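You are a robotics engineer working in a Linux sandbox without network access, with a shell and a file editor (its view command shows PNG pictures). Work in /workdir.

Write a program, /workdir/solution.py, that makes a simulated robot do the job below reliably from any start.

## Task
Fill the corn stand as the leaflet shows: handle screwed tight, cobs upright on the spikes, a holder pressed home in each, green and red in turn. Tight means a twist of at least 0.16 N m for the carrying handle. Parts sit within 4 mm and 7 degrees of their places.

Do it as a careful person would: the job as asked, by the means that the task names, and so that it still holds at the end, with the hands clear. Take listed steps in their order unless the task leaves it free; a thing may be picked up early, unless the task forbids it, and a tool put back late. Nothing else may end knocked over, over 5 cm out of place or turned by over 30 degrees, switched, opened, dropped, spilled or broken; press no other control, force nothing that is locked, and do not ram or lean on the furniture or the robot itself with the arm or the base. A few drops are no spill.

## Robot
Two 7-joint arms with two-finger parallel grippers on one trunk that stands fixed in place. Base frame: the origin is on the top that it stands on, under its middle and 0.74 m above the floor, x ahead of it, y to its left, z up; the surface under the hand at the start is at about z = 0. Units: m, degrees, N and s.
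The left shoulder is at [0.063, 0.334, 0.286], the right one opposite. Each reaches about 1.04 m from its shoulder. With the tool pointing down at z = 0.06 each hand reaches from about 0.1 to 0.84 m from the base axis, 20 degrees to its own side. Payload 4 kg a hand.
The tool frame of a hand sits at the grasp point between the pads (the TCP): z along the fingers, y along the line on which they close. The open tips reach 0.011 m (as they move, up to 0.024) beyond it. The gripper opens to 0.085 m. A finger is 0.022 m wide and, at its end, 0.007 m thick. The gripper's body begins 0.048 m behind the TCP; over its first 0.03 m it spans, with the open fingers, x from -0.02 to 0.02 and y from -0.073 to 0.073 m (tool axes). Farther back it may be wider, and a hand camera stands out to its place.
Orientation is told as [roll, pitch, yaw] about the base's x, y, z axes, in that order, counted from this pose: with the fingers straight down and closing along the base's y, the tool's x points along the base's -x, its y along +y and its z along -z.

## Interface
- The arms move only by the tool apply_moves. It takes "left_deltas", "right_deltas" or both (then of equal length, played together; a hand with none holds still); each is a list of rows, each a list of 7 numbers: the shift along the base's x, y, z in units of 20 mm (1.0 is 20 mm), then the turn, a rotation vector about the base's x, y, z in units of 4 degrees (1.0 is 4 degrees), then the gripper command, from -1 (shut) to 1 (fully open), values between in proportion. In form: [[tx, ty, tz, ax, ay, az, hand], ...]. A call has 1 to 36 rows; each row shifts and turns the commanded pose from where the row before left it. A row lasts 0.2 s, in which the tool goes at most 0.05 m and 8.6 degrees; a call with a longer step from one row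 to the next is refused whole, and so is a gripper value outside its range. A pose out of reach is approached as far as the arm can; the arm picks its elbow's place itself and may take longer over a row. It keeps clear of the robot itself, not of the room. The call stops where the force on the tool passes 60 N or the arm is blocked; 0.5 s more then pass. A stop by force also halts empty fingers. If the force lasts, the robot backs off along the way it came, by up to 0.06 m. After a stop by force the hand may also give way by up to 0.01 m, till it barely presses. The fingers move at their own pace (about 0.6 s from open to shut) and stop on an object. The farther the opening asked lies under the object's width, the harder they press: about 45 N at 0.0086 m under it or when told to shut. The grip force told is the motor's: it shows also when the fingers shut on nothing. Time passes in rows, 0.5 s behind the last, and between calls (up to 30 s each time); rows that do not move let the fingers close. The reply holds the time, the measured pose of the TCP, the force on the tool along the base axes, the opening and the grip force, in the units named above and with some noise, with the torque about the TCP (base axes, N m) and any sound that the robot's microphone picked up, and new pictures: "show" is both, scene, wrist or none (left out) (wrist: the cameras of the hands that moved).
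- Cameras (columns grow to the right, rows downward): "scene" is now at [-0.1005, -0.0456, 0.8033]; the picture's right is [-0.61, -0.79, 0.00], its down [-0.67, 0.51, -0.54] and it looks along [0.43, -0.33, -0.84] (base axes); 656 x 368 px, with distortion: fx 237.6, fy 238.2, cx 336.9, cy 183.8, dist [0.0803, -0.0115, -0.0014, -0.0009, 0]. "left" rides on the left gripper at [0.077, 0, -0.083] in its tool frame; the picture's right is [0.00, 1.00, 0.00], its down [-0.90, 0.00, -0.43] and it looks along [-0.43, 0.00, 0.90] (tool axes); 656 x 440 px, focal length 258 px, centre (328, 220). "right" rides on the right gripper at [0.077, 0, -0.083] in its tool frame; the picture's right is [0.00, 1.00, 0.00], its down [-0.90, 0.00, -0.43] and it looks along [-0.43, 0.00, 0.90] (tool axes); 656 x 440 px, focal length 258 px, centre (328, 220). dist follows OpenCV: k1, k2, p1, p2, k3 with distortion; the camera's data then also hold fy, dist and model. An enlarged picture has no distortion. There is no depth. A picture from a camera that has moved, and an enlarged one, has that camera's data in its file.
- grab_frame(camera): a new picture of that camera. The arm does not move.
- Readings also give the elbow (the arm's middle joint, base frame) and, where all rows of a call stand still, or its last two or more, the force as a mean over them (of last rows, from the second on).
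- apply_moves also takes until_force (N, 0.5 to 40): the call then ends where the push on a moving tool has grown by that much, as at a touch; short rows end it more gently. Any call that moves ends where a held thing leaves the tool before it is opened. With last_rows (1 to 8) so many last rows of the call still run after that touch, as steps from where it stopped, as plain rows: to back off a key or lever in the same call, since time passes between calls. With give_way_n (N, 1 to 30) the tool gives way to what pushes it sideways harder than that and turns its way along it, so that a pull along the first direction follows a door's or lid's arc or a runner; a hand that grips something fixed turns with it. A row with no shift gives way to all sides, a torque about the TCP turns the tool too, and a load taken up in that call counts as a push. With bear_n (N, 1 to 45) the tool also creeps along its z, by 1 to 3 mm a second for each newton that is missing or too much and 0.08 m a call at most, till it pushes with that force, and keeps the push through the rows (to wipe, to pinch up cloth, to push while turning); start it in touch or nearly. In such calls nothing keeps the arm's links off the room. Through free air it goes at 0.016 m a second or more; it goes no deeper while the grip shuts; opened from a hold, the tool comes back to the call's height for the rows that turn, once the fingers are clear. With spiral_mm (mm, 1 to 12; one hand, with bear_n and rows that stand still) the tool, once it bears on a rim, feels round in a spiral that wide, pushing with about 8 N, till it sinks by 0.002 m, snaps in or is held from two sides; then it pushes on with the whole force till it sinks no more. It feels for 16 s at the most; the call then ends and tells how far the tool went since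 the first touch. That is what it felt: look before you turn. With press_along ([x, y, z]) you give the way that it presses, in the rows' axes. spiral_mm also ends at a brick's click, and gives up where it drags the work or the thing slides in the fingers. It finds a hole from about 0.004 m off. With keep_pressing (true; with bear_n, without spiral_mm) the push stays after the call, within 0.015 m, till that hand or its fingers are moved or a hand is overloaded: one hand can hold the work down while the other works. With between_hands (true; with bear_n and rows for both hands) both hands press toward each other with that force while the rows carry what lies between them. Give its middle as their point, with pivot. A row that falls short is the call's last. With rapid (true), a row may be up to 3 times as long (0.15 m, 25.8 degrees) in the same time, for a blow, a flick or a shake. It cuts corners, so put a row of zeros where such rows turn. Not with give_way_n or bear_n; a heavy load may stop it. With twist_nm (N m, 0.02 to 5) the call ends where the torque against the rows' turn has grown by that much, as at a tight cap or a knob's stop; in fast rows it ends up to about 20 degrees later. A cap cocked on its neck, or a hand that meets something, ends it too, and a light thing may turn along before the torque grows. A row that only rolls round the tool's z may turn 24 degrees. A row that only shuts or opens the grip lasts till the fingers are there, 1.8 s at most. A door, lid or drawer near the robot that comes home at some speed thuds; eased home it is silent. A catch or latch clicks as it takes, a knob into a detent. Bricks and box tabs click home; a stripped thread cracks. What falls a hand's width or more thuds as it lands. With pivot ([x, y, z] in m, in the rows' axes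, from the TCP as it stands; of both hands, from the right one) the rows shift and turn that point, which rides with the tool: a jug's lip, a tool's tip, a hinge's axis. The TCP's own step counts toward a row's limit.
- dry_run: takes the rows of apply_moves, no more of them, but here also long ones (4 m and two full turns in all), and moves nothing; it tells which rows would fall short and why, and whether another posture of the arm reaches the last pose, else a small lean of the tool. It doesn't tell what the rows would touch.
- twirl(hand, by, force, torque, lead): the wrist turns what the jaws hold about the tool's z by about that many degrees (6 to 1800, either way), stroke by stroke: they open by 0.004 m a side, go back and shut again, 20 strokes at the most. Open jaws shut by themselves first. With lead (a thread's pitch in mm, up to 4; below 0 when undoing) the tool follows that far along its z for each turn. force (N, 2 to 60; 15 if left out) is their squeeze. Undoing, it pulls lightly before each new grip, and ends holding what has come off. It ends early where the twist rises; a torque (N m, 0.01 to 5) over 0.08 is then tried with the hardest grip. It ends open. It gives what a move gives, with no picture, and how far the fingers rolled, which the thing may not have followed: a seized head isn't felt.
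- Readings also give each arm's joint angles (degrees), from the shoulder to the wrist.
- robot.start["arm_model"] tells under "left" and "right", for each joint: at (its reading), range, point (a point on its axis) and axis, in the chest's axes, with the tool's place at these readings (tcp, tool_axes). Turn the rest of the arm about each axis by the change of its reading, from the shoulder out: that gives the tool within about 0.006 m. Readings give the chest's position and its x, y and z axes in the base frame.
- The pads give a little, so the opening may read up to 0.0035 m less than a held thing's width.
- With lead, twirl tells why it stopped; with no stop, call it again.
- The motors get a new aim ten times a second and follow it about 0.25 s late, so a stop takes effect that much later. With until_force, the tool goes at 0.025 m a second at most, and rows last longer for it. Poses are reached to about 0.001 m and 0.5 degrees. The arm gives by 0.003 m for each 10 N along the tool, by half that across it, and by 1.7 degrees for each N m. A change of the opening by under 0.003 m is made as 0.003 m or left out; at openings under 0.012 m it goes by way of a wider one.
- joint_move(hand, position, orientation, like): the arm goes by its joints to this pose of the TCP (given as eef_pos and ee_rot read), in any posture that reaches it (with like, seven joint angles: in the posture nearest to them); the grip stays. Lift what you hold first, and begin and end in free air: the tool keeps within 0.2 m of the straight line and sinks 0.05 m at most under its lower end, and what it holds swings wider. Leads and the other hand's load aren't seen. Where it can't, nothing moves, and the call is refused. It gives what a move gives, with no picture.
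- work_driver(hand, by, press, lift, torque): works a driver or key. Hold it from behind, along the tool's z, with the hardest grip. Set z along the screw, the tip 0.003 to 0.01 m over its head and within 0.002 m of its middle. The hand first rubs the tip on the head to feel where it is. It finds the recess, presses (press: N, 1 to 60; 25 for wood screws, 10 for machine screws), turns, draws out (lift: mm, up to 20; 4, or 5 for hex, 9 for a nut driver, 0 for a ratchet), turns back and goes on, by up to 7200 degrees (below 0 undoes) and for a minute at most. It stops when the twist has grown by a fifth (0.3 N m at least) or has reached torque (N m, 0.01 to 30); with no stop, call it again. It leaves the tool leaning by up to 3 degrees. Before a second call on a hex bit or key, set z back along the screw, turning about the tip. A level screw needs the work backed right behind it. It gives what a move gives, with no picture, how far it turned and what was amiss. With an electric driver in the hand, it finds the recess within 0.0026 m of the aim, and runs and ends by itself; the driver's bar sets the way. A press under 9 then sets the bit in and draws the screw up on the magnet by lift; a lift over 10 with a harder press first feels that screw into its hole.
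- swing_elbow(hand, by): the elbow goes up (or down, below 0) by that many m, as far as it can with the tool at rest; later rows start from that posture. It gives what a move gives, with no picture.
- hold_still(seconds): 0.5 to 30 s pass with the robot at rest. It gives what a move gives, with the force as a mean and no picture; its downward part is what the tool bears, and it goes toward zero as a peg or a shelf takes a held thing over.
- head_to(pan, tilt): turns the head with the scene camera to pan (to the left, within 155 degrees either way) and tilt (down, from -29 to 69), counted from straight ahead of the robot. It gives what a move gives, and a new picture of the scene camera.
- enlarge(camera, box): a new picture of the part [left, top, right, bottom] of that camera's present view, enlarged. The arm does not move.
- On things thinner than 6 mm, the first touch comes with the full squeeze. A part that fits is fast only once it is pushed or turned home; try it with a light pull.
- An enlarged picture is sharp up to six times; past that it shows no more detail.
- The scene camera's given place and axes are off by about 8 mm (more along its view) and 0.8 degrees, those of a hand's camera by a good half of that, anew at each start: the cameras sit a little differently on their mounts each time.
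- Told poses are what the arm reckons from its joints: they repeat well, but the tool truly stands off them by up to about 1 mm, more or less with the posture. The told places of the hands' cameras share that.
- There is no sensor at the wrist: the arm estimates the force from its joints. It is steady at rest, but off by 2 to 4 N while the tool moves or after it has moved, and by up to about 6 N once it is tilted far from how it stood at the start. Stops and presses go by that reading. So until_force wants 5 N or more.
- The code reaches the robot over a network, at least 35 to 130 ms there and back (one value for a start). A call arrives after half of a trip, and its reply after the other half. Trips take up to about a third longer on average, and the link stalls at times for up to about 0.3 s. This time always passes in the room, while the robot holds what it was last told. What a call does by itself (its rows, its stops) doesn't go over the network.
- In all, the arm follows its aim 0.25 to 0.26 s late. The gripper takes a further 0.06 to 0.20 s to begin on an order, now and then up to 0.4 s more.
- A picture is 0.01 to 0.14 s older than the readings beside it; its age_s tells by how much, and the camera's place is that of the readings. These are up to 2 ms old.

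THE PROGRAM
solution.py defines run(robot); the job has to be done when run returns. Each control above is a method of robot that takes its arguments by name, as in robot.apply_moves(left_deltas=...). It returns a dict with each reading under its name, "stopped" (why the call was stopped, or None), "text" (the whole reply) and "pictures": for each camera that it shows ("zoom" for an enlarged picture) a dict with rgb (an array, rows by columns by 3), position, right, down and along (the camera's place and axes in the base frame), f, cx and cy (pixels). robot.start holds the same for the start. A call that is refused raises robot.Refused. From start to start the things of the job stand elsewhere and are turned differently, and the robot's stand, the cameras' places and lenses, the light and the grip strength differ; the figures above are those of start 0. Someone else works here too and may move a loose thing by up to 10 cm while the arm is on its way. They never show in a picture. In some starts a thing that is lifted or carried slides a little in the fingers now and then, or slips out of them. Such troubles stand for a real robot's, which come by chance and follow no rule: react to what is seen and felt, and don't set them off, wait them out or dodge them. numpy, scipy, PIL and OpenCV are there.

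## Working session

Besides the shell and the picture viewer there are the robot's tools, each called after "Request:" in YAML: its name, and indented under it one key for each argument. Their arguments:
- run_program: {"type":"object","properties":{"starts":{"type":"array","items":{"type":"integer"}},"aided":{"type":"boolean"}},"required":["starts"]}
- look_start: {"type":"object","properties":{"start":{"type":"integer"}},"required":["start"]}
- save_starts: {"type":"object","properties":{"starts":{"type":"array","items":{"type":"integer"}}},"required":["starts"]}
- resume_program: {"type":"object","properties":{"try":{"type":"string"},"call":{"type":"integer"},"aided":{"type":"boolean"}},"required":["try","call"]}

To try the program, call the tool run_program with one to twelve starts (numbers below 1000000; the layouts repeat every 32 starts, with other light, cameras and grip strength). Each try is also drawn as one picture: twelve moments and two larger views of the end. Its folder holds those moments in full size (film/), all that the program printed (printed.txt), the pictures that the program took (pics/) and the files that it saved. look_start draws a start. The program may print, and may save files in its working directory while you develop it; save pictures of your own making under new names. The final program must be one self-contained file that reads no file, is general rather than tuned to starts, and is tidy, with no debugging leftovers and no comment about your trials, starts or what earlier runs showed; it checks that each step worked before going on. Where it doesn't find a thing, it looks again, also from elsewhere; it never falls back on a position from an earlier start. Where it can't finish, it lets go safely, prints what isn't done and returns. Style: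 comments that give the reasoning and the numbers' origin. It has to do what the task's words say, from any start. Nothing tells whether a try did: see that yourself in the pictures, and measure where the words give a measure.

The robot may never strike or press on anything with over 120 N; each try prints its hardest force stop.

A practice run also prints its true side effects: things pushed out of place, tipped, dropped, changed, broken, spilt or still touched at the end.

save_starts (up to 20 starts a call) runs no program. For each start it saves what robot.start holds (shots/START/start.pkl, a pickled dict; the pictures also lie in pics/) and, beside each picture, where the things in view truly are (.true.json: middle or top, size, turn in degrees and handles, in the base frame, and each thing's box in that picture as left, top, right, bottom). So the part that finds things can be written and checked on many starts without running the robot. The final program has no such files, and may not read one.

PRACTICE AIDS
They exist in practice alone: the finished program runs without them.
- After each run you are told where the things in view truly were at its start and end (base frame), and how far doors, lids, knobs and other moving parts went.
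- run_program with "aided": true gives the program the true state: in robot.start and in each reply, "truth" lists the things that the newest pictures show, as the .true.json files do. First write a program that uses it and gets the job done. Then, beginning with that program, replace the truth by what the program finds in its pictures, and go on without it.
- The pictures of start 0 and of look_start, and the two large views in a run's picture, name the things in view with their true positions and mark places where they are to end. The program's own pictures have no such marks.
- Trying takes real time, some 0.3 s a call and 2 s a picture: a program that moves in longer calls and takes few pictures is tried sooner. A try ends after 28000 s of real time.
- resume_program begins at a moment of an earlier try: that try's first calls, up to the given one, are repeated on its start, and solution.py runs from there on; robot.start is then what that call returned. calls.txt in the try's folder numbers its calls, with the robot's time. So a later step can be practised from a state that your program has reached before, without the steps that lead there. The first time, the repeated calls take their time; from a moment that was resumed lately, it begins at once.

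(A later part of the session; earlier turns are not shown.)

```bash
cd /workdir && ls && wc -l src/*.py && cat src/a_head.py && cat mk.sh dev/wrap.py dev/lg.sh dev/sub.py
```

```text
dev
mk.sh
pics
runs
shots
solution.py
src
start0
stats.py
  264 src/a_head.py
  180 src/b_arm.py
  226 src/c_camera.py
  327 src/d_room.py
  291 src/e_plan.py
  427 src/f_job.py
 1715 total
"""Fill the corn stand: screw in the handle, set eight cobs on the spikes, press a holder into each.

The right arm does all the work, seen through its own hand camera; the left one is parked.

1. Survey the top, calibrate the hand camera on the stand's spikes, and map the parts and what
   the arm must keep off (walls, leaflets, tray, block).
2. Move each part in the same way: look, plan grasp and seat together, look again from just over
   it, lift, measure how it sits in the fingers and where the seat is, press it in, look at the
   result. A part that is lost or has moved is searched for and taken again.
3. Holders lie on their sides. They are taken with the hand leaning one way and pressed in with
   it leaning the other way; one that lies awkwardly is first laid down on a free spot.

Units are m, degrees and N. A pose is a 4 x 4 matrix in the base frame.
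"""
import itertools
from collections import namedtuple
from dataclasses import dataclass, replace
from functools import cached_property, lru_cache

import cv2
import numpy as np
from scipy import ndimage
from scipy.optimize import least_squares
from scipy.spatial.transform import Rotation

# ---------------------------------------------------------------------------------------------
# The kit. Its sizes are measured in enlarged pictures. Each part is a body of revolution, given
# as (radius, height over its foot); a holder's foot is the underside of its flange.
# ---------------------------------------------------------------------------------------------
HOLDER_SHAPE = ((0.0108, 0.0), (0.0108, 0.003), (0.0066, 0.005), (0.0078, 0.012),
                (0.0078, 0.029), (0.0035, 0.0343))
SHAPES = {
    "handle": ((0.011, 0.0), (0.011, 0.013), (0.006, 0.019), (0.006, 0.113), (0.009, 0.113),
               (0.0157, 0.121), (0.0157, 0.146), (0.009, 0.153)),
    "cob": ((0.0225, 0.0), (0.0198, 0.0667), (0.0122, 0.068)),
    "green": HOLDER_SHAPE,
    "red": HOLDER_SHAPE,
}
COLOURS = ("green", "red")
CORE_RADIUS, COB_HEIGHT = SHAPES["cob"][-1]     # the core is the pale disc round a cob's bore
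PIN_LENGTH = 0.016
PLATE_TOP, RIM_INSIDE = 0.008, 0.1072
SPIKE_RING, SPIKE_TOP = 0.078, 0.039
THREAD_START, THREAD_END, THREAD_PITCH_MM = 0.021, 0.016, 1.25   # heights of the handle's foot
BLOCK_PEG = np.array([0.055, 0.0, 0.024])       # the handle waits on it; from the block's middle
BLOCK_HOLES = np.array([(x, 0.045 * y, 0.024) for x in (-0.01, -0.06) for y in np.arange(-1.5, 2)])
BELLY = {"handle": 0.1335, "cob": 0.034, "green": 0.017, "red": 0.017}  # middle of the body
LYING_SLOPE = {"handle": 2.0, "cob": -2.0, "green": -7.0, "red": -7.0}   # from foot to top

# The larger things are rectangles of these half sizes, grown by a radius, with the heights of
# their edges and floors. A leaflet stands at 60 degrees, hence its slant.
Form = namedtuple("Form", "half radius height floor slant", defaults=[0.0])
FORMS = {
    "stand": Form((0.0, 0.0), 0.110, 0.014, PLATE_TOP),
    "tray": Form((0.110, 0.082), 0.025, 0.014, 0.004),
    "block": Form((0.085, 0.095), 0.0, 0.024, 0.024),
    "leaflet": Form((0.001, 0.210), 0.0, 0.260, 0.0, slant=0.577),
}

UP = np.array([0.0, 0.0, 1.0])
EX, EY = np.array([1.0, 0.0, 0.0]), np.array([0.0, 1.0, 0.0])
TOOL_DOWN = np.diag([-1.0, 1.0, -1.0])      # the tool's axes at roll = pitch = yaw = 0


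class Trouble(Exception):
    """A step did not work; the caller looks again and retries."""


def needed(result, what):
    if not result:
        raise Trouble("found no " + what)
    return result


# ---------------------------------------------------------------------------------------------
# Geometry
# ---------------------------------------------------------------------------------------------
def norm(v):
    return np.linalg.norm(v, axis=-1)


def unit(v):
    return v / np.maximum(norm(v), 1e-12)[..., None]


def heading(degrees):
    a = np.radians(degrees)
    return np.stack([np.cos(a), np.sin(a), np.zeros_like(a)], axis=-1)


def bearing(v):
    return np.degrees(np.arctan2(v[..., 1], v[..., 0]))


def wrap(degrees, period=360.0):
    return (degrees + period / 2) % period - period / 2


def angle_between(a, b):
    return np.degrees(np.arccos(np.clip(a @ b, -1.0, 1.0)))


def turn(axis, degrees):
    return cv2.Rodrigues(np.asarray(axis, float) * np.radians(degrees))[0]


def at_height(point, z):
    return np.array([point[0], point[1], z])


def make_pose(rotation, position):
    pose = np.eye(4)
    pose[:3, :3], pose[:3, 3] = rotation, position
    return pose


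def turn_about(point, rotation, shift):
    """The motion that turns things about a point and shifts them."""
    return make_pose(rotation, point + shift - rotation @ point)


def transform(pose, points):
    return points @ pose[:3, :3].T + pose[:3, 3]


def shifted(pose, offset):
    return make_pose(pose[:3, :3], pose[:3, 3] + offset)


def difference(a, b):
    """The shift and the rotation vector (degrees) that lead from pose a to pose b."""
    rotation = Rotation.from_matrix(b[:3, :3] @ a[:3, :3].T)
    return b[:3, 3] - a[:3, 3], rotation.as_rotvec(degrees=True)


def leaning(camera_side, lean=0.0):
    """Tool axes with the camera toward that bearing and the fingers swung up toward it by lean."""
    return turn(UP, camera_side + 180.0) @ turn(EY, lean) @ TOOL_DOWN


def rings(shape, foot, axis, count=24):
    """Points round each circle of a body of revolution: (circles, count, 3)."""
    u = unit(np.cross(axis, EX if abs(axis[0]) < 0.7 else EY))
    spokes = heading(np.arange(count) * 360.0 / count) @ np.array([u, np.cross(axis, u), axis])
    return np.array([foot + height * axis + radius * spokes for radius, height in shape])


@dataclass(eq=False)
class Part:
    kind: str
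    foot: np.ndarray
    axis: np.ndarray            # from the foot to the top
    match: float = 0.0          # how well its outline fitted the picture, 0 to 1

    @property
    def shape(self):
        return SHAPES[self.kind]

    @property
    def top(self):
        return self.foot + self.shape[-1][1] * self.axis

    @property
    def middle(self):
        return (self.foot + self.top) / 2

    @property
    def nose(self):
        """The end that meets the seat first."""
        return self.foot - (PIN_LENGTH if self.kind in COLOURS else 0.0) * self.axis

    @property
    def radius(self):
        return max(radius for radius, _ in self.shape)

    @property
    def upright(self):
        return self.axis[2] > 0.8

    def moved(self, pose):
        return replace(self, foot=transform(pose, self.foot), axis=pose[:3, :3] @ self.axis)

    def surface(self):
        return rings(self.shape, self.foot, self.axis)

    def points(self):
        radii, heights = np.transpose(self.shape)
        levels = np.linspace(0.0, heights[-1], 8)
        shape = zip(np.interp(levels, heights, radii), levels)
        return np.vstack([rings(shape, self.foot, self.axis, 12).reshape(-1, 3), self.nose])

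    def prism(self):
        span = self.top - self.nose
        height = max(self.top[2], self.foot[2]) + self.radius * norm(self.axis[:2])
        return prism((self.top + self.nose) / 2, height, self.radius,
                     (norm(span[:2]) / 2, 0.0), bearing(span))


@dataclass(eq=False)
class Slab:
    """The stand, the cobs' tray, the handle's block or a leaflet."""
    kind: str
    pose: np.ndarray
    match: float = 0.0

    @property
    def middle(self):
        return self.pose[:3, 3]

    def moved(self, pose):
        return replace(self, pose=pose @ self.pose)

    def surface(self):
        form = FORMS[self.kind]
        spokes = heading(np.arange(1.5, 360.0, 3.0))
        edge = np.sign(spokes) * (*form.half, 0.0) + form.radius * spokes
        return transform(self.pose, np.array([edge, edge + form.height * (UP + form.slant * EX)]))

    def prism(self, height=None):
        form = FORMS[self.kind]
        return prism(self.middle, height or form.height, form.radius, form.half,
                     bearing(self.pose[:3, 0]), form.slant)

    def covers(self, point, margin=0.0):
        return footprint_distance(self.prism(), point).item() < -margin


def resting(kind, point, floor, direction=None):
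    """A part on a floor with its thickest stretch over a point: upright, or lying toward direction."""
    if direction is None:
        return Part(kind, at_height(point, floor), UP)
    axis = turn(np.cross(heading(direction), UP), LYING_SLOPE[kind]) @ heading(direction)
    return Part(kind, at_height(point - BELLY[kind] * axis, floor + SHAPES[kind][0][0]), axis)


def prism(centre, height, radius=0.0, half=(0.0, 0.0), yaw=0.0, slant=0.0):
    """An obstacle that stands on the top: a rectangle grown by a radius, up to a height.

    It leans along its first axis by slant for each unit of height.
    """
    return np.array([centre[0], centre[1], *heading(yaw)[:2], *half, radius, slant, height])


def footprint_distance(prisms, points):
    """Signed level distance of each point from each prism's outline: (prisms, points)."""
    x, y, cos, sin, half_u, half_v, radius, slant, _ = np.reshape(prisms, (-1, 9)).T[:, :, None]
    px, py, pz = np.reshape(points, (-1, 3)).T
    u = np.abs((px - x) * cos + (py - y) * sin - slant * pz) - half_u
    v = np.abs((py - y) * cos - (px - x) * sin) - half_v
    return corner_distance(u, v) - radius


def prism_distance(prisms, points):
    """Signed distance of each point from each prism: (prisms, points)."""
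    above = np.reshape(points, (-1, 3))[:, 2] - np.reshape(prisms, (-1, 9))[:, 8:]
    return corner_distance(footprint_distance(prisms, points), above)


def corner_distance(u, v):
    """Signed distance from the quadrant in which u and v are both negative."""
    outside = np.sqrt(np.maximum(u, 0) ** 2 + np.maximum(v, 0) ** 2)
    return outside + np.minimum(np.maximum(u, v), 0)


#!/bin/bash
cd /workdir; cat src/[a-f]_*.py dev/wrap.py "$@" > solution.py; python -c "import solution"


# ======================= development wrapper =======================
import pickle, sys, time, traceback, copy
np.set_printoptions(precision=4, suppress=True, linewidth=200)
_run = run
_L = []; _M = []; _F = []; _D = [0]; _J = []
def _fmt(x):
    if isinstance(x, Part): return '%s(%s %s m%.2f)' % (x.kind, (x.foot*1000).round(1), x.axis.round(3), x.match)
    if isinstance(x, Slab): return '%s(%s %.1f m%.2f)' % (x.kind, (x.middle[:2]*1000).round(1), bearing(x.pose[:3, 0]), x.match)
    if isinstance(x, Stop): return 'Stop(%s z%s cam%.0f op%.0f c%.1f)' % ((x.pose[:3, 3]*1000).round(1), x.pose[:3, 2].round(2), bearing(x.pose[:3, 0]), x.opening*1000, x.cost)
    if isinstance(x, View): return 'view'
    if callable(x): return getattr(x, '__name__', '?')
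    if isinstance(x, np.ndarray): return str((x[:3, 3]*1000).round(1)) if x.shape == (4, 4) else str(x) if x.size < 8 else '[..]'
    if isinstance(x, float): return '%.4f' % x
    if isinstance(x, list): return '[%d]' % len(x)
    return str(x)
def _log(*a):
    _F[0].write('%6.0f %s%s\n' % (_J[0].arm.reading.get('t', 0) if _J else 0, ' '*_D[0], ' '.join(map(_fmt, a)))); _F[0].flush()
def _trace(name):
    f = getattr(Job, name)
    def g(self, *a, **k):
        big = name in _BIG
        if big: _log('>'+name, *a)
        _D[0] += 1
        try: r = f(self, *a, **k)
        except Exception as e:
            _D[0] -= 1; _log('!'+name, repr(e)[:200]); raise
        _D[0] -= 1
        arm = self.arm; extra = []
        if name in ('lower', 'press', 'rise', 'screw_tight'): extra = ['at', arm.pose, 'F', arm.force.round(0), 'op %.1f' % (arm.opening*1000)]
        if name in ('measure_held', 'pick'): extra = ['held', self.held]
        if name in ('inspect_stand', 'calibrate_camera'): extra = [self.room.stand]
        if name == 'calibrate_camera': extra += [self.camera.mount]
        _log(name, *(() if big else a), '->', r, *extra)
        if name == 'map_room':
            for x in [*self.room.slabs.values(), *self.room.loose]: _log('     ', x)
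        return r
    g.__name__ = name
    setattr(Job, name, g)
_BIG = ('fill', 'shift', 'insert', 'map_room', 'back_off', 'pick', 'fetch')
for _n in (*_BIG, 'lower', 'press', 'rise', 'calibrate_camera', 'inspect_stand', 'review', 'look_again', 'measure_held', 'locate_seat', 'screw_tight', 'put_down', 'travel', 'stand_in_place', 'find_near'):
    if hasattr(Job, _n): _trace(_n)
_fit = fit
def fit(views, thing, *a, **k):
    r = _fit(views, thing, *a, **k); c = sys._getframe(1).f_code.co_name
    if hasattr(Job, c): _log('fit', c, r, 'd', ((r.middle-thing.middle)*1000).round(1))
    return r
class _Robot:
    def __init__(s, r): s.r = r; s.n = 0
    def __getattr__(s, k):
        f = getattr(s.r, k)
        if k in ('start', 'Refused'): return f
        def g(*a, **kw):
            s.n += 1
            if k == 'joint_move':
                A = _J[0].arm; q0 = A.joints; t0 = A.reading['t']; like = np.array(kw['like'])
                try: r = f(*a, **kw)
                except Exception:
                    s.n -= 1; _M.append((q0, like, None, 0, 0)); _log('JM refused', q0.round(0), like.round(0)); raise
                q1 = np.array(r['right_joint angles']); e = norm(np.array(r['right_eef_pos'])-kw['position']); _M.append((q0, like, q1, r['t']-t0, e))
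                if np.abs(q1-like).max() > 12 or e > .003: _log('JM odd', q0.round(0), like.round(0), q1.round(0), 'dt %.1f e %.1f' % (r['t']-t0, e*1000))
            else: r = f(*a, **kw)
            if r.get('stopped') and 'as much as' not in r['stopped']: _log('STOP', k, r['stopped'][:150])
            snd = [l for l in r['text'].splitlines() if 'sound' in l.lower() or 'heard' in l.lower()]
            if snd: _log('SOUND', snd[0], kw.get('bear_n', ''))
            if k == 'twirl' or 'spiral_mm' in kw: _log(k, ' | '.join(r['text'].splitlines()[-4:]))
            if k in ('grab_frame', 'enlarge'):
                J = _J[0]; fr = sys._getframe(1); st = []
                while fr: st.append(fr.f_code.co_name); fr = fr.f_back
                tag = [x for x in st if x != 'g'][1]
                _L.append(dict(tag=tag, call=s.n, tool=J.arm.pose, opening=J.arm.opening, truth=r.get('truth'), mount=J.camera.mount, gains=J.camera.gains,
                               held=J.held and vars(J.held), filled=list(J.room.filled), slabs={k: v.pose for k, v in J.room.slabs.items()}, loose=[vars(p) for p in J.room.loose], scenery=list(J.room.scenery), joints=J.arm.joints))
                _log('PIC', s.n, tag)
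            return r
        return g
_init = Job.__init__
def _i(self, robot): _init(self, robot); _J[:] = [self]
Job.__init__ = _i
def run(robot):
    _F[:] = [open('log.txt', 'w')]; t = time.process_time()
    try: _run(_Robot(robot))
    except Exception: traceback.print_exc(limit=-3, file=sys.stdout)
    pickle.dump(_L, open('log.pkl', 'wb')); pickle.dump(_M, open('jm.pkl', 'wb'))
    print('t %.0f cpu %.0f pics %d' % (_J[0].arm.reading['t'], time.process_time()-t, len(_L)))
#!/bin/bash
# lg.sh run from to [pattern to drop]
grep -v "PIC\|^ *[0-9]* \{7,\}[a-z]*(" /workdir/runs/$1/log.txt | awk -v a=$2 -v b=$3 '$1>=a && $1<=b' | grep -v "${4:-XXXX}" | sed 's/  */ /g; s/\[ /[/g; s/ \]/]/g; s/ \[0. 0. 1.\]//g; s/ -> None//' | cut -c1-${5:-170}
def sub(f,*pairs):
    f='/workdir/src/'+f if '/' not in f else f
    s=open(f).read()
    for a,b in pairs:
        if isinstance(a,tuple):
            i=s.index(a[0]); j=s.index(a[1],i) if a[1] else len(s); s=s[:i]+b+s[j:]
        else:
            assert s.count(a)==1,(s.count(a),a)
            s=s.replace(a,b)
    open(f,'w').write(s)
```

```bash
cd /workdir && cat src/f_job.py
```

```text
# ---------------------------------------------------------------------------------------------
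# The job
# ---------------------------------------------------------------------------------------------
HANDLE_SEAT = ("handle", 0)
COB_SEATS = [("cob", spike) for spike in range(8)]
HOLDER_SEATS = [(COLOURS[spike % 2], spike) for spike in range(8)]
ALL_SEATS = [HANDLE_SEAT, *COB_SEATS, *HOLDER_SEATS]

TOUCH = 9.0         # N: about twice the error of the force reading while the tool moves
TWIST = 0.26        # N m: the 0.16 asked for, with room for the error of that reading
# N, rising till a snap is heard: push fits take up to 45, but more than needed only slides the pads.
PUSHES = {"handle": [6], "cob": [20], "green": range(15, 46, 6), "red": range(15, 46, 6)}
# How far over its place a part is stopped if it misses the stud's, its own or the cob's bore.
MOUTH = {"handle": 0.011, "cob": SPIKE_TOP - PLATE_TOP, "green": PIN_LENGTH, "red": PIN_LENGTH}


def around(thing, margin):
    """Points that frame a thing with a level margin."""
    return np.array([thing.surface() + margin * way for way in (EX, EY, -EX, -EY)])


class Job:
    def __init__(self, robot):
        self.robot = robot
        self.arm = Arm(robot, "right")
        self.kinematics = Kinematics(robot.start)
        self.room = Room(self.kinematics.shoulder)
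        self.planner = Planner(self.kinematics, self.room)
        self.camera = Camera()
        self.first_view = self.view_of(robot.start["pictures"]["right"])
        self.calibrated = False
        self.held = None        # the part in the fingers, in the tool frame
        self.origin = None      # that part as it was before it was taken
        self.grasp = None       # and the stop at which it was
        self.unloaded = 0.0     # what the upward force read in free air before the last descent

    # ---- Moving ------------------------------------------------------------------------------
    def check_hold(self, stopped=None):
        if self.held and ("left the tool" in (stopped or "") or self.arm.opening < 0.008):
            kind, self.held = self.held.kind, None
            raise Trouble(f"the {kind} part slipped out of the fingers")

    def check_arrival(self, stopped, within=0.004):
        self.check_hold(stopped)
        if stopped or norm(difference(self.arm.aim, self.arm.pose)[0]) > within:
            self.arm.aim = self.arm.pose
            raise Trouble(stopped or "the arm fell short")

    def is_over(self, stop, rise=RISE):
        """Whether only a small correction is left to the pose over a stop."""
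        shift, _ = difference(self.arm.aim, shifted(stop.pose, rise * UP))
        return norm(shift) < 0.02 and np.abs(stop.posture - self.arm.joints).max() < 20

    def swing(self, start, posture, goal=None):
        """Go from one posture to the next by the joints; goal is the exact pose, if that matters."""
        goal = self.kinematics.forward(posture)[0] if goal is None else goal
        try:
            self.check_arrival(self.arm.swing(goal, posture), 0.02)
        except self.robot.Refused:
            # It may refuse to pass the straight wrist. That stretch is narrowed down to a line.
            if np.abs(posture - start).max() < 12:
                self.check_arrival(self.arm.line(goal, 0.015), 0.02)
            else:
                self.swing(start, (start + posture) / 2)
                self.swing((start + posture) / 2, posture, goal)

    def travel(self, stop, rise=RISE):
        """Go to the pose over a stop."""
        goal, start = shifted(stop.pose, rise * UP), self.arm.joints
        if self.is_over(stop, rise):
            return self.check_arrival(self.arm.line(goal))
        for posture in self.planner.route(start, stop.posture, self.arm.opening, self.held)[:-1]:
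            self.swing(start, posture)
            start = posture
        self.swing(start, stop.posture, goal)
        self.check_arrival(None)

    def lower(self, goal):
        """Go down to a pose, slowly at the end; gives how far over it a touch ended the move."""
        stops, self.unloaded = 0, self.arm.force[2]
        for pose, step in ((shifted(goal, 0.02 * UP), 0.005), (goal, 0.002)):
            # The force reading can jump in free air, so a touch has to stop the hand twice.
            while pose[2, 3] < self.arm.aim[2, 3] and stops < 2:
                stopped = self.arm.line(pose, step, until_force=TOUCH)
                self.check_hold(stopped)
                stops += bool(stopped)
        return self.arm.pose[2, 3] - goal[2, 3]

    def rise(self, height=RISE):
        self.check_arrival(self.arm.line(shifted(self.arm.aim, height * UP), 0.012))

    def press(self, forces):
        """Push straight down with these forces, then ease off till the hand barely presses."""
        still = np.zeros(3)
        for force in forces:
            if not self.arm.snapped:
                self.arm.rows(still, still, 6, bear_n=force, press_along=[0, 0, -1])
        for _ in range(5):
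            load = self.arm.force[2] - self.unloaded
            if load < 6:
                break
            # The arm gives by 0.15 to 0.3 mm for each newton, so this never turns into a pull.
            self.arm.rows(0.00015 * load * UP, still, 2)
        self.arm.aim = self.arm.pose

    def let_go(self, opening):
        self.held = None
        self.arm.grip(opening)
        self.rise()

    def park_left_arm(self):
        """Fold the left arm over its own base, above everything on the top and out of the way."""
        left = Arm(self.robot, "left")
        base = self.kinematics.shoulder * [1, -1, 0]
        rotation, position = left.aim[:3, :3], left.aim[:3, 3]
        swung = turn(UP, 20 - bearing(position - base)) @ rotation
        for goal in (make_pose(rotation, at_height(position, 0.38)),
                     make_pose(swung, at_height(base + 0.36 * heading(20), 0.38))):
            if left.line(goal, 0.045) or norm(difference(goal, left.pose)[0]) > 0.05:
                raise Trouble("the left arm is not out of the way")

    # ---- Looking -----------------------------------------------------------------------------
    def view_of(self, picture):
        return View(self.camera, picture, self.arm.pose, self.arm.opening)

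    def look(self, points=None):
        """A picture of the hand camera: whole, or enlarged to these points."""
        if points is None:
            return self.view_of(self.robot.grab_frame(camera="right")["pictures"]["right"])
        # The camera rides on the tool, so any earlier view tells where in the picture a point is.
        first = self.first_view
        pixels = first.project(transform(first.tool @ np.linalg.inv(self.arm.pose),
                                         points.reshape(-1, 3)))
        box = np.clip([pixels.min(axis=0) - 12, pixels.max(axis=0) + 12], 0, first.size[::-1])
        reply = self.robot.enlarge(camera="right", box=box.astype(int).ravel().tolist())
        return self.view_of(reply["pictures"]["zoom"])

    def survey(self):
        """Pictures of the whole top from an arc over it; each repeat is from other places."""
        self.arm.grip(FULLY_OPEN)
        repeat = self.planner.failures
        sides = np.array([50, 20, -10, -40, -65, -90]) + 11 * (repeat % 2)
        radius = (0.46, 0.46, 0.54, 0.36)[repeat % 4]
        places = list(zip(sides, itertools.cycle((10, 25))))
        views = []
        for side, lean in places[::1 if self.arm.joints[0] > -20 else -1]:
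            rotation = leaning(side, lean)
            eye = at_height(self.kinematics.shoulder + radius * heading(side), 0.5)
            place = Stop(make_pose(rotation, eye - rotation @ CAMERA_AT), FULLY_OPEN, 0.0)
            stop = self.planner.choose([place], self.room.obstacles(), HANGING, 0.0)
            if stop:
                self.travel(stop, 0.0)
                views.append(self.look())
        return views

    def map_room(self):
        """Find everything anew. The first time, the camera has to be calibrated for it."""
        views = self.survey()
        if not self.calibrated:
            self.camera.balance(views)
            self.room.map_furniture(views)
            self.room.map_parts(views, ALL_SEATS[:1])
            self.calibrate_camera(views)
        self.room.map_furniture(views)
        self.room.map_parts(views, ALL_SEATS)
        self.inspect_stand()

    def calibrate_camera(self, survey):
        """Look at the stand from all round; near views tell the camera's place, far ones its turn."""
        stand, close = self.room.stand, []
        outward = bearing(stand.middle - self.kinematics.shoulder)
        for side, slant, nearest in ((-110, 15, 0.26), (-50, -10, 0.26), (0, 20, 0.38),
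                                     (50, -10, 0.26), (110, 15, 0.26)):
            sides = outward + side + np.array([0, -15, 15])
            stops = (self.planner.viewpoint(stand.middle, self.arm.joints, None, sides, slant,
                                            nearest + more) for more in (0.0, 0.05, 0.1, 0.15))
            stop = next(filter(None, stops), None)
            if stop:
                self.travel(stop, 0.0)
                close.append(self.look(stand.surface()))
        farthest = max(needed(close, "view of the stand"), key=lambda view: view.eye[2])
        local = fit([farthest], stand, 0.03, shifts=(EX, EY, UP))
        yaw = wrap(bearing(self.room.align_stand(farthest, local).pose[:3, 0]), 45)
        stand = replace(stand, pose=make_pose(turn(UP, yaw), stand.middle))
        # The second round finds the spikes that the first one took for hidden by the fingers.
        for _ in range(2):
            self.camera.mount, stand, miss = calibrate(
                close + self.room.showing(survey, stand.middle), stand)
            for view in close + survey:
                view.forget()
        if miss > 0.0008:
            self.camera.mount = np.eye(4)
            raise Trouble("the views of the stand disagree")
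        self.room.slabs["stand"], self.calibrated = stand, True

    def inspect_stand(self):
        """Measure the stand from straight above; gives that view."""
        for _ in range(3):
            stand = self.room.stand
            stop = self.planner.viewpoint(stand.middle, self.arm.joints, self.held)
            self.travel(needed(stop, "view of the stand"), 0.0)
            view = self.look(around(stand, 0.015))
            if self.room.measure_stand(view):
                return view
            self.room.place_slab([self.look()], "stand")
        raise Trouble("the stand doesn't show")

    def review(self, seat):
        """Look whether a seat is filled, and map it so; gives how far off its middle the part is."""
        # Till that is known, the arm has to keep off it.
        self.room.filled = [other for other in self.room.filled if other != seat] + [seat]
        offset = self.room.offset_in(self.inspect_stand(), seat)
        if offset == np.inf:
            self.room.filled.remove(seat)
        return offset

    def look_again(self, part):
        """Measure a loose part from just over it."""
        view = self.look(around(part, 0.02))
        if part.kind == "handle":
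            # Its knob has the block's colour from here, so this view only tells that it is there.
            found = replace(part, match=fit([view], part, 0.002).match)
        else:
            found = best_fit([view], [part], 0.009)
        if not seen(found):
            raise Trouble(f"the {part.kind} part is not where it was seen")
        self.room.loose[self.room.loose.index(part)] = found
        return found

    def measure_held(self):
        """See how the part sits in the fingers. It can slide and swivel only along the pads."""
        part = self.held.moved(self.arm.pose)
        view = self.look(around(part, 0.012))
        across = view.tool[:3, 1]
        # One view hardly tells distance, so it is fitted along one line only. Those that are
        # carried upright slide along their axes; a holder is seen nearly from its top.
        slide = unit(np.cross(across, part.middle - view.eye)) if part.kind in COLOURS else part.axis
        pads = transform(view.tool, (tip_reach(view.opening) - 0.015) * UP)
        found = fit([view], part, 0.009, shifts=[slide], spins=[across], pivot=pads)
        # Unless it has slid, where it was gripped tells its place better than this one view does.
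        if seen(found) and norm(found.nose - part.nose) > 0.002:
            self.held = found.moved(np.linalg.inv(view.tool))

    def stand_in_place(self):
        """Whether the stand shows where it is mapped, as far as it can be seen from here."""
        pairs = self.room.landmarks(self.look(around(self.room.stand, 0.03)))
        return np.sum(norm(pairs[:, 0] - pairs[:, 1]) < 0.0025) > len(pairs) / 2

    def find_near(self, part):
        """Put a part on the map that is about here."""
        self.travel(needed(self.planner.viewpoint(part.middle, self.arm.joints, None), "view"), 0.0)
        found = self.room.find_parts([self.look(around(part, 0.06))], part.kind, [part.upright])
        self.room.loose.append(needed(found, "part where it was put down")[0])
        return found[0]

    # ---- Handling ----------------------------------------------------------------------------
    def take_hold(self, grasp):
        self.arm.jaws = grasp.opening
        self.travel(grasp)
        if self.lower(grasp.pose) > 0.002:
            raise Trouble("the hand met something on its way down")
        self.arm.grip(0.0)

    def pick(self, part, plan):
        """Take a part up, with the grasp that plan gives for it as it is seen last."""
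        grasp = needed(plan(part), "grasp")
        for _ in range(3):
            self.arm.grip(grasp.opening)
            self.travel(grasp)
            part = self.look_again(part)
            grasp = needed(plan(part), "grasp")
            if self.is_over(grasp):
                break
        self.take_hold(grasp)
        # The pads have centred the part and turned it square to them.
        held, flat = part.moved(np.linalg.inv(self.arm.pose)), np.array([1, 0, 1])
        self.held = replace(held, foot=held.foot * flat, axis=unit(held.axis * flat))
        self.origin, self.grasp = part, grasp
        self.room.loose.remove(part)
        self.check_hold()
        self.rise()
        return part

    def put_down(self, stop):
        self.travel(stop)
        self.lower(stop.pose)
        self.let_go(stop.opening)

    def shift(self, part):
        """Put a part on a free spot: upright if it can stand there, else lying. Gives it anew."""
        def plan_upright(part):
            return self.planner.take(part, spot, self.arm.joints)

        spot = needed(self.room.free_spots(), "free spot")[0]
        if part.kind not in COLOURS and (part.upright or plan_upright(part)):
            self.pick(part, plan_upright)
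            stop = self.planner.set_down(self.held, spot, self.arm.joints, self.room.obstacles())
        else:
            part = self.pick(part, lambda part: self.planner.shifting(part, self.arm.joints))
            stop = self.planner.lay_down(part, self.grasp, self.arm.joints)
        self.put_down(needed(stop, "free spot"))
        return self.find_near(part.moved(stop.pose @ np.linalg.inv(self.grasp.pose)))

    def fetch(self, seat):
        """Take up the handiest part for a seat, by way of a free spot where that is safer."""
        def plan(part):
            if part.upright or kind != "handle":
                return self.planner.take(part, self.room.seated(seat).foot, self.arm.joints)

        def detour(part):
            if part.upright:
                return DETOUR + self.planner.awkwardness(part)
            return DETOUR + cost_of(self.planner.shifting(part, self.arm.joints))

        kind, least = seat[0], self.planner.difficulty(seat)
        parts = needed([part for part in self.room.loose if part.kind == kind], kind + " part")
        direct = {part: cost_of(plan(part)) for part in parts}
        part = min(parts, key=direct.get)
        if direct[part] > least + DETOUR:
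            other = min(parts, key=detour)
            if direct[part] > least + detour(other):
                part = self.shift(other)
        self.pick(part, plan)
        if abs(self.arm.opening - WIDTH[kind]) > 0.004:
            raise Trouble(f"the {kind} part sits askew in the fingers")

    def insert(self, seat):
        """Carry the held part over its seat and lower it into the mouth; gives the hand's stop."""
        def go_over():
            stop = self.planner.set_down(self.held, self.room.seated(seat).foot, self.arm.joints,
                                         self.room.obstacles())
            self.travel(needed(stop, "way into the seat"))
            return stop

        kind = seat[0]
        for attempt in range(3):
            stop = go_over()
            if attempt or not self.stand_in_place():
                self.inspect_stand()
                stop = go_over()
            if attempt or kind != "cob":    # a cob finds its spike from 5 mm off
                self.measure_held()
                stop = go_over()
            if self.lower(stop.pose) < MOUTH[kind] - 0.003:
                self.held = None
                return stop
            self.rise(stop.pose[2, 3] + RISE - self.arm.aim[2, 3])
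        raise Trouble(f"the {kind} part doesn't go into its seat")

    def screw_tight(self):
        """Turn the handle till the twist is there. Its thread is about four turns long."""
        for _ in range(5):
            self.arm.reading = self.robot.twirl(hand="right", by=720, force=30, torque=TWIST,
                                                lead=THREAD_PITCH_MM)
            self.arm.aim, self.arm.jaws = self.arm.pose, self.arm.opening
            if "torque asked" in self.arm.reading["text"]:
                return
        raise Trouble("the handle doesn't get tight")

    # ---- The steps ---------------------------------------------------------------------------
    def fill(self, seat):
        """Bring a part of the right kind into a seat, make it fast, and see that it is there."""
        kind, again = seat[0], seat in self.room.filled
        self.arm.snapped = False
        if again:
            # An attempt that was broken off has left the part there, but maybe not fast.
            self.room.filled.remove(seat)
            stop = self.planner.choose(seating_grasps(self.room.seated(seat)),
                                       self.room.obstacles(), self.arm.joints)
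            self.arm.grip(needed(stop, "grasp").opening)
            self.take_hold(stop)
        else:
            for part in list(self.room.loose):
                if self.planner.hems_in(seat, part):
                    self.shift(part)
            self.fetch(seat)
            stop = self.insert(seat)
        self.press(PUSHES[kind])
        if kind == "handle":
            self.screw_tight()
        self.let_go(stop.opening)
        if kind in COLOURS and not (self.arm.snapped or again):
            raise Trouble(f"the {kind} holder didn't snap home")
        if self.review(seat) > 0.003:       # the task allows 4 mm
            raise Trouble(f"the {kind} part doesn't show in its seat")

    def back_off(self):
        """Get the hand clear and empty; what it still holds goes back where it was taken."""
        if not self.held:
            self.arm.grip(max(self.arm.jaws, min(self.arm.opening + 0.008, FULLY_OPEN)))
        self.arm.line(shifted(self.arm.aim, np.clip(0.3 - self.arm.aim[2, 3], 0, RISE) * UP), 0.012)
        if self.held and self.arm.opening > 0.008:
            upright = self.origin.upright and self.planner.set_down(
                self.held, self.origin.foot, self.arm.joints, self.room.obstacles(self.origin))
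            self.put_down(upright or self.grasp)
        self.held = None

    def persist(self, seat=None):
        """Map the room or fill a seat; after any trouble, back off, look anew and try again."""
        for self.planner.failures in range(8):
            try:
                if self.planner.failures:
                    self.back_off()
                    if seat:
                        self.review(seat)
                if self.planner.failures or not seat:
                    self.map_room()
                return seat and self.fill(seat)
            except (Trouble, self.robot.Refused) as trouble:
                print("Trouble:", trouble)
        raise Trouble("giving up")

    def work(self):
        self.park_left_arm()
        self.persist()
        for seats in ([HANDLE_SEAT], COB_SEATS, HOLDER_SEATS):
            for seat in self.planner.order(seats):
                self.persist(seat)


def run(robot):
    job = Job(robot)
    try:
        job.work()
        print("Done.")
    except Trouble as trouble:
        print("Not done:", trouble, [seat for seat in ALL_SEATS if seat not in job.room.filled])
```

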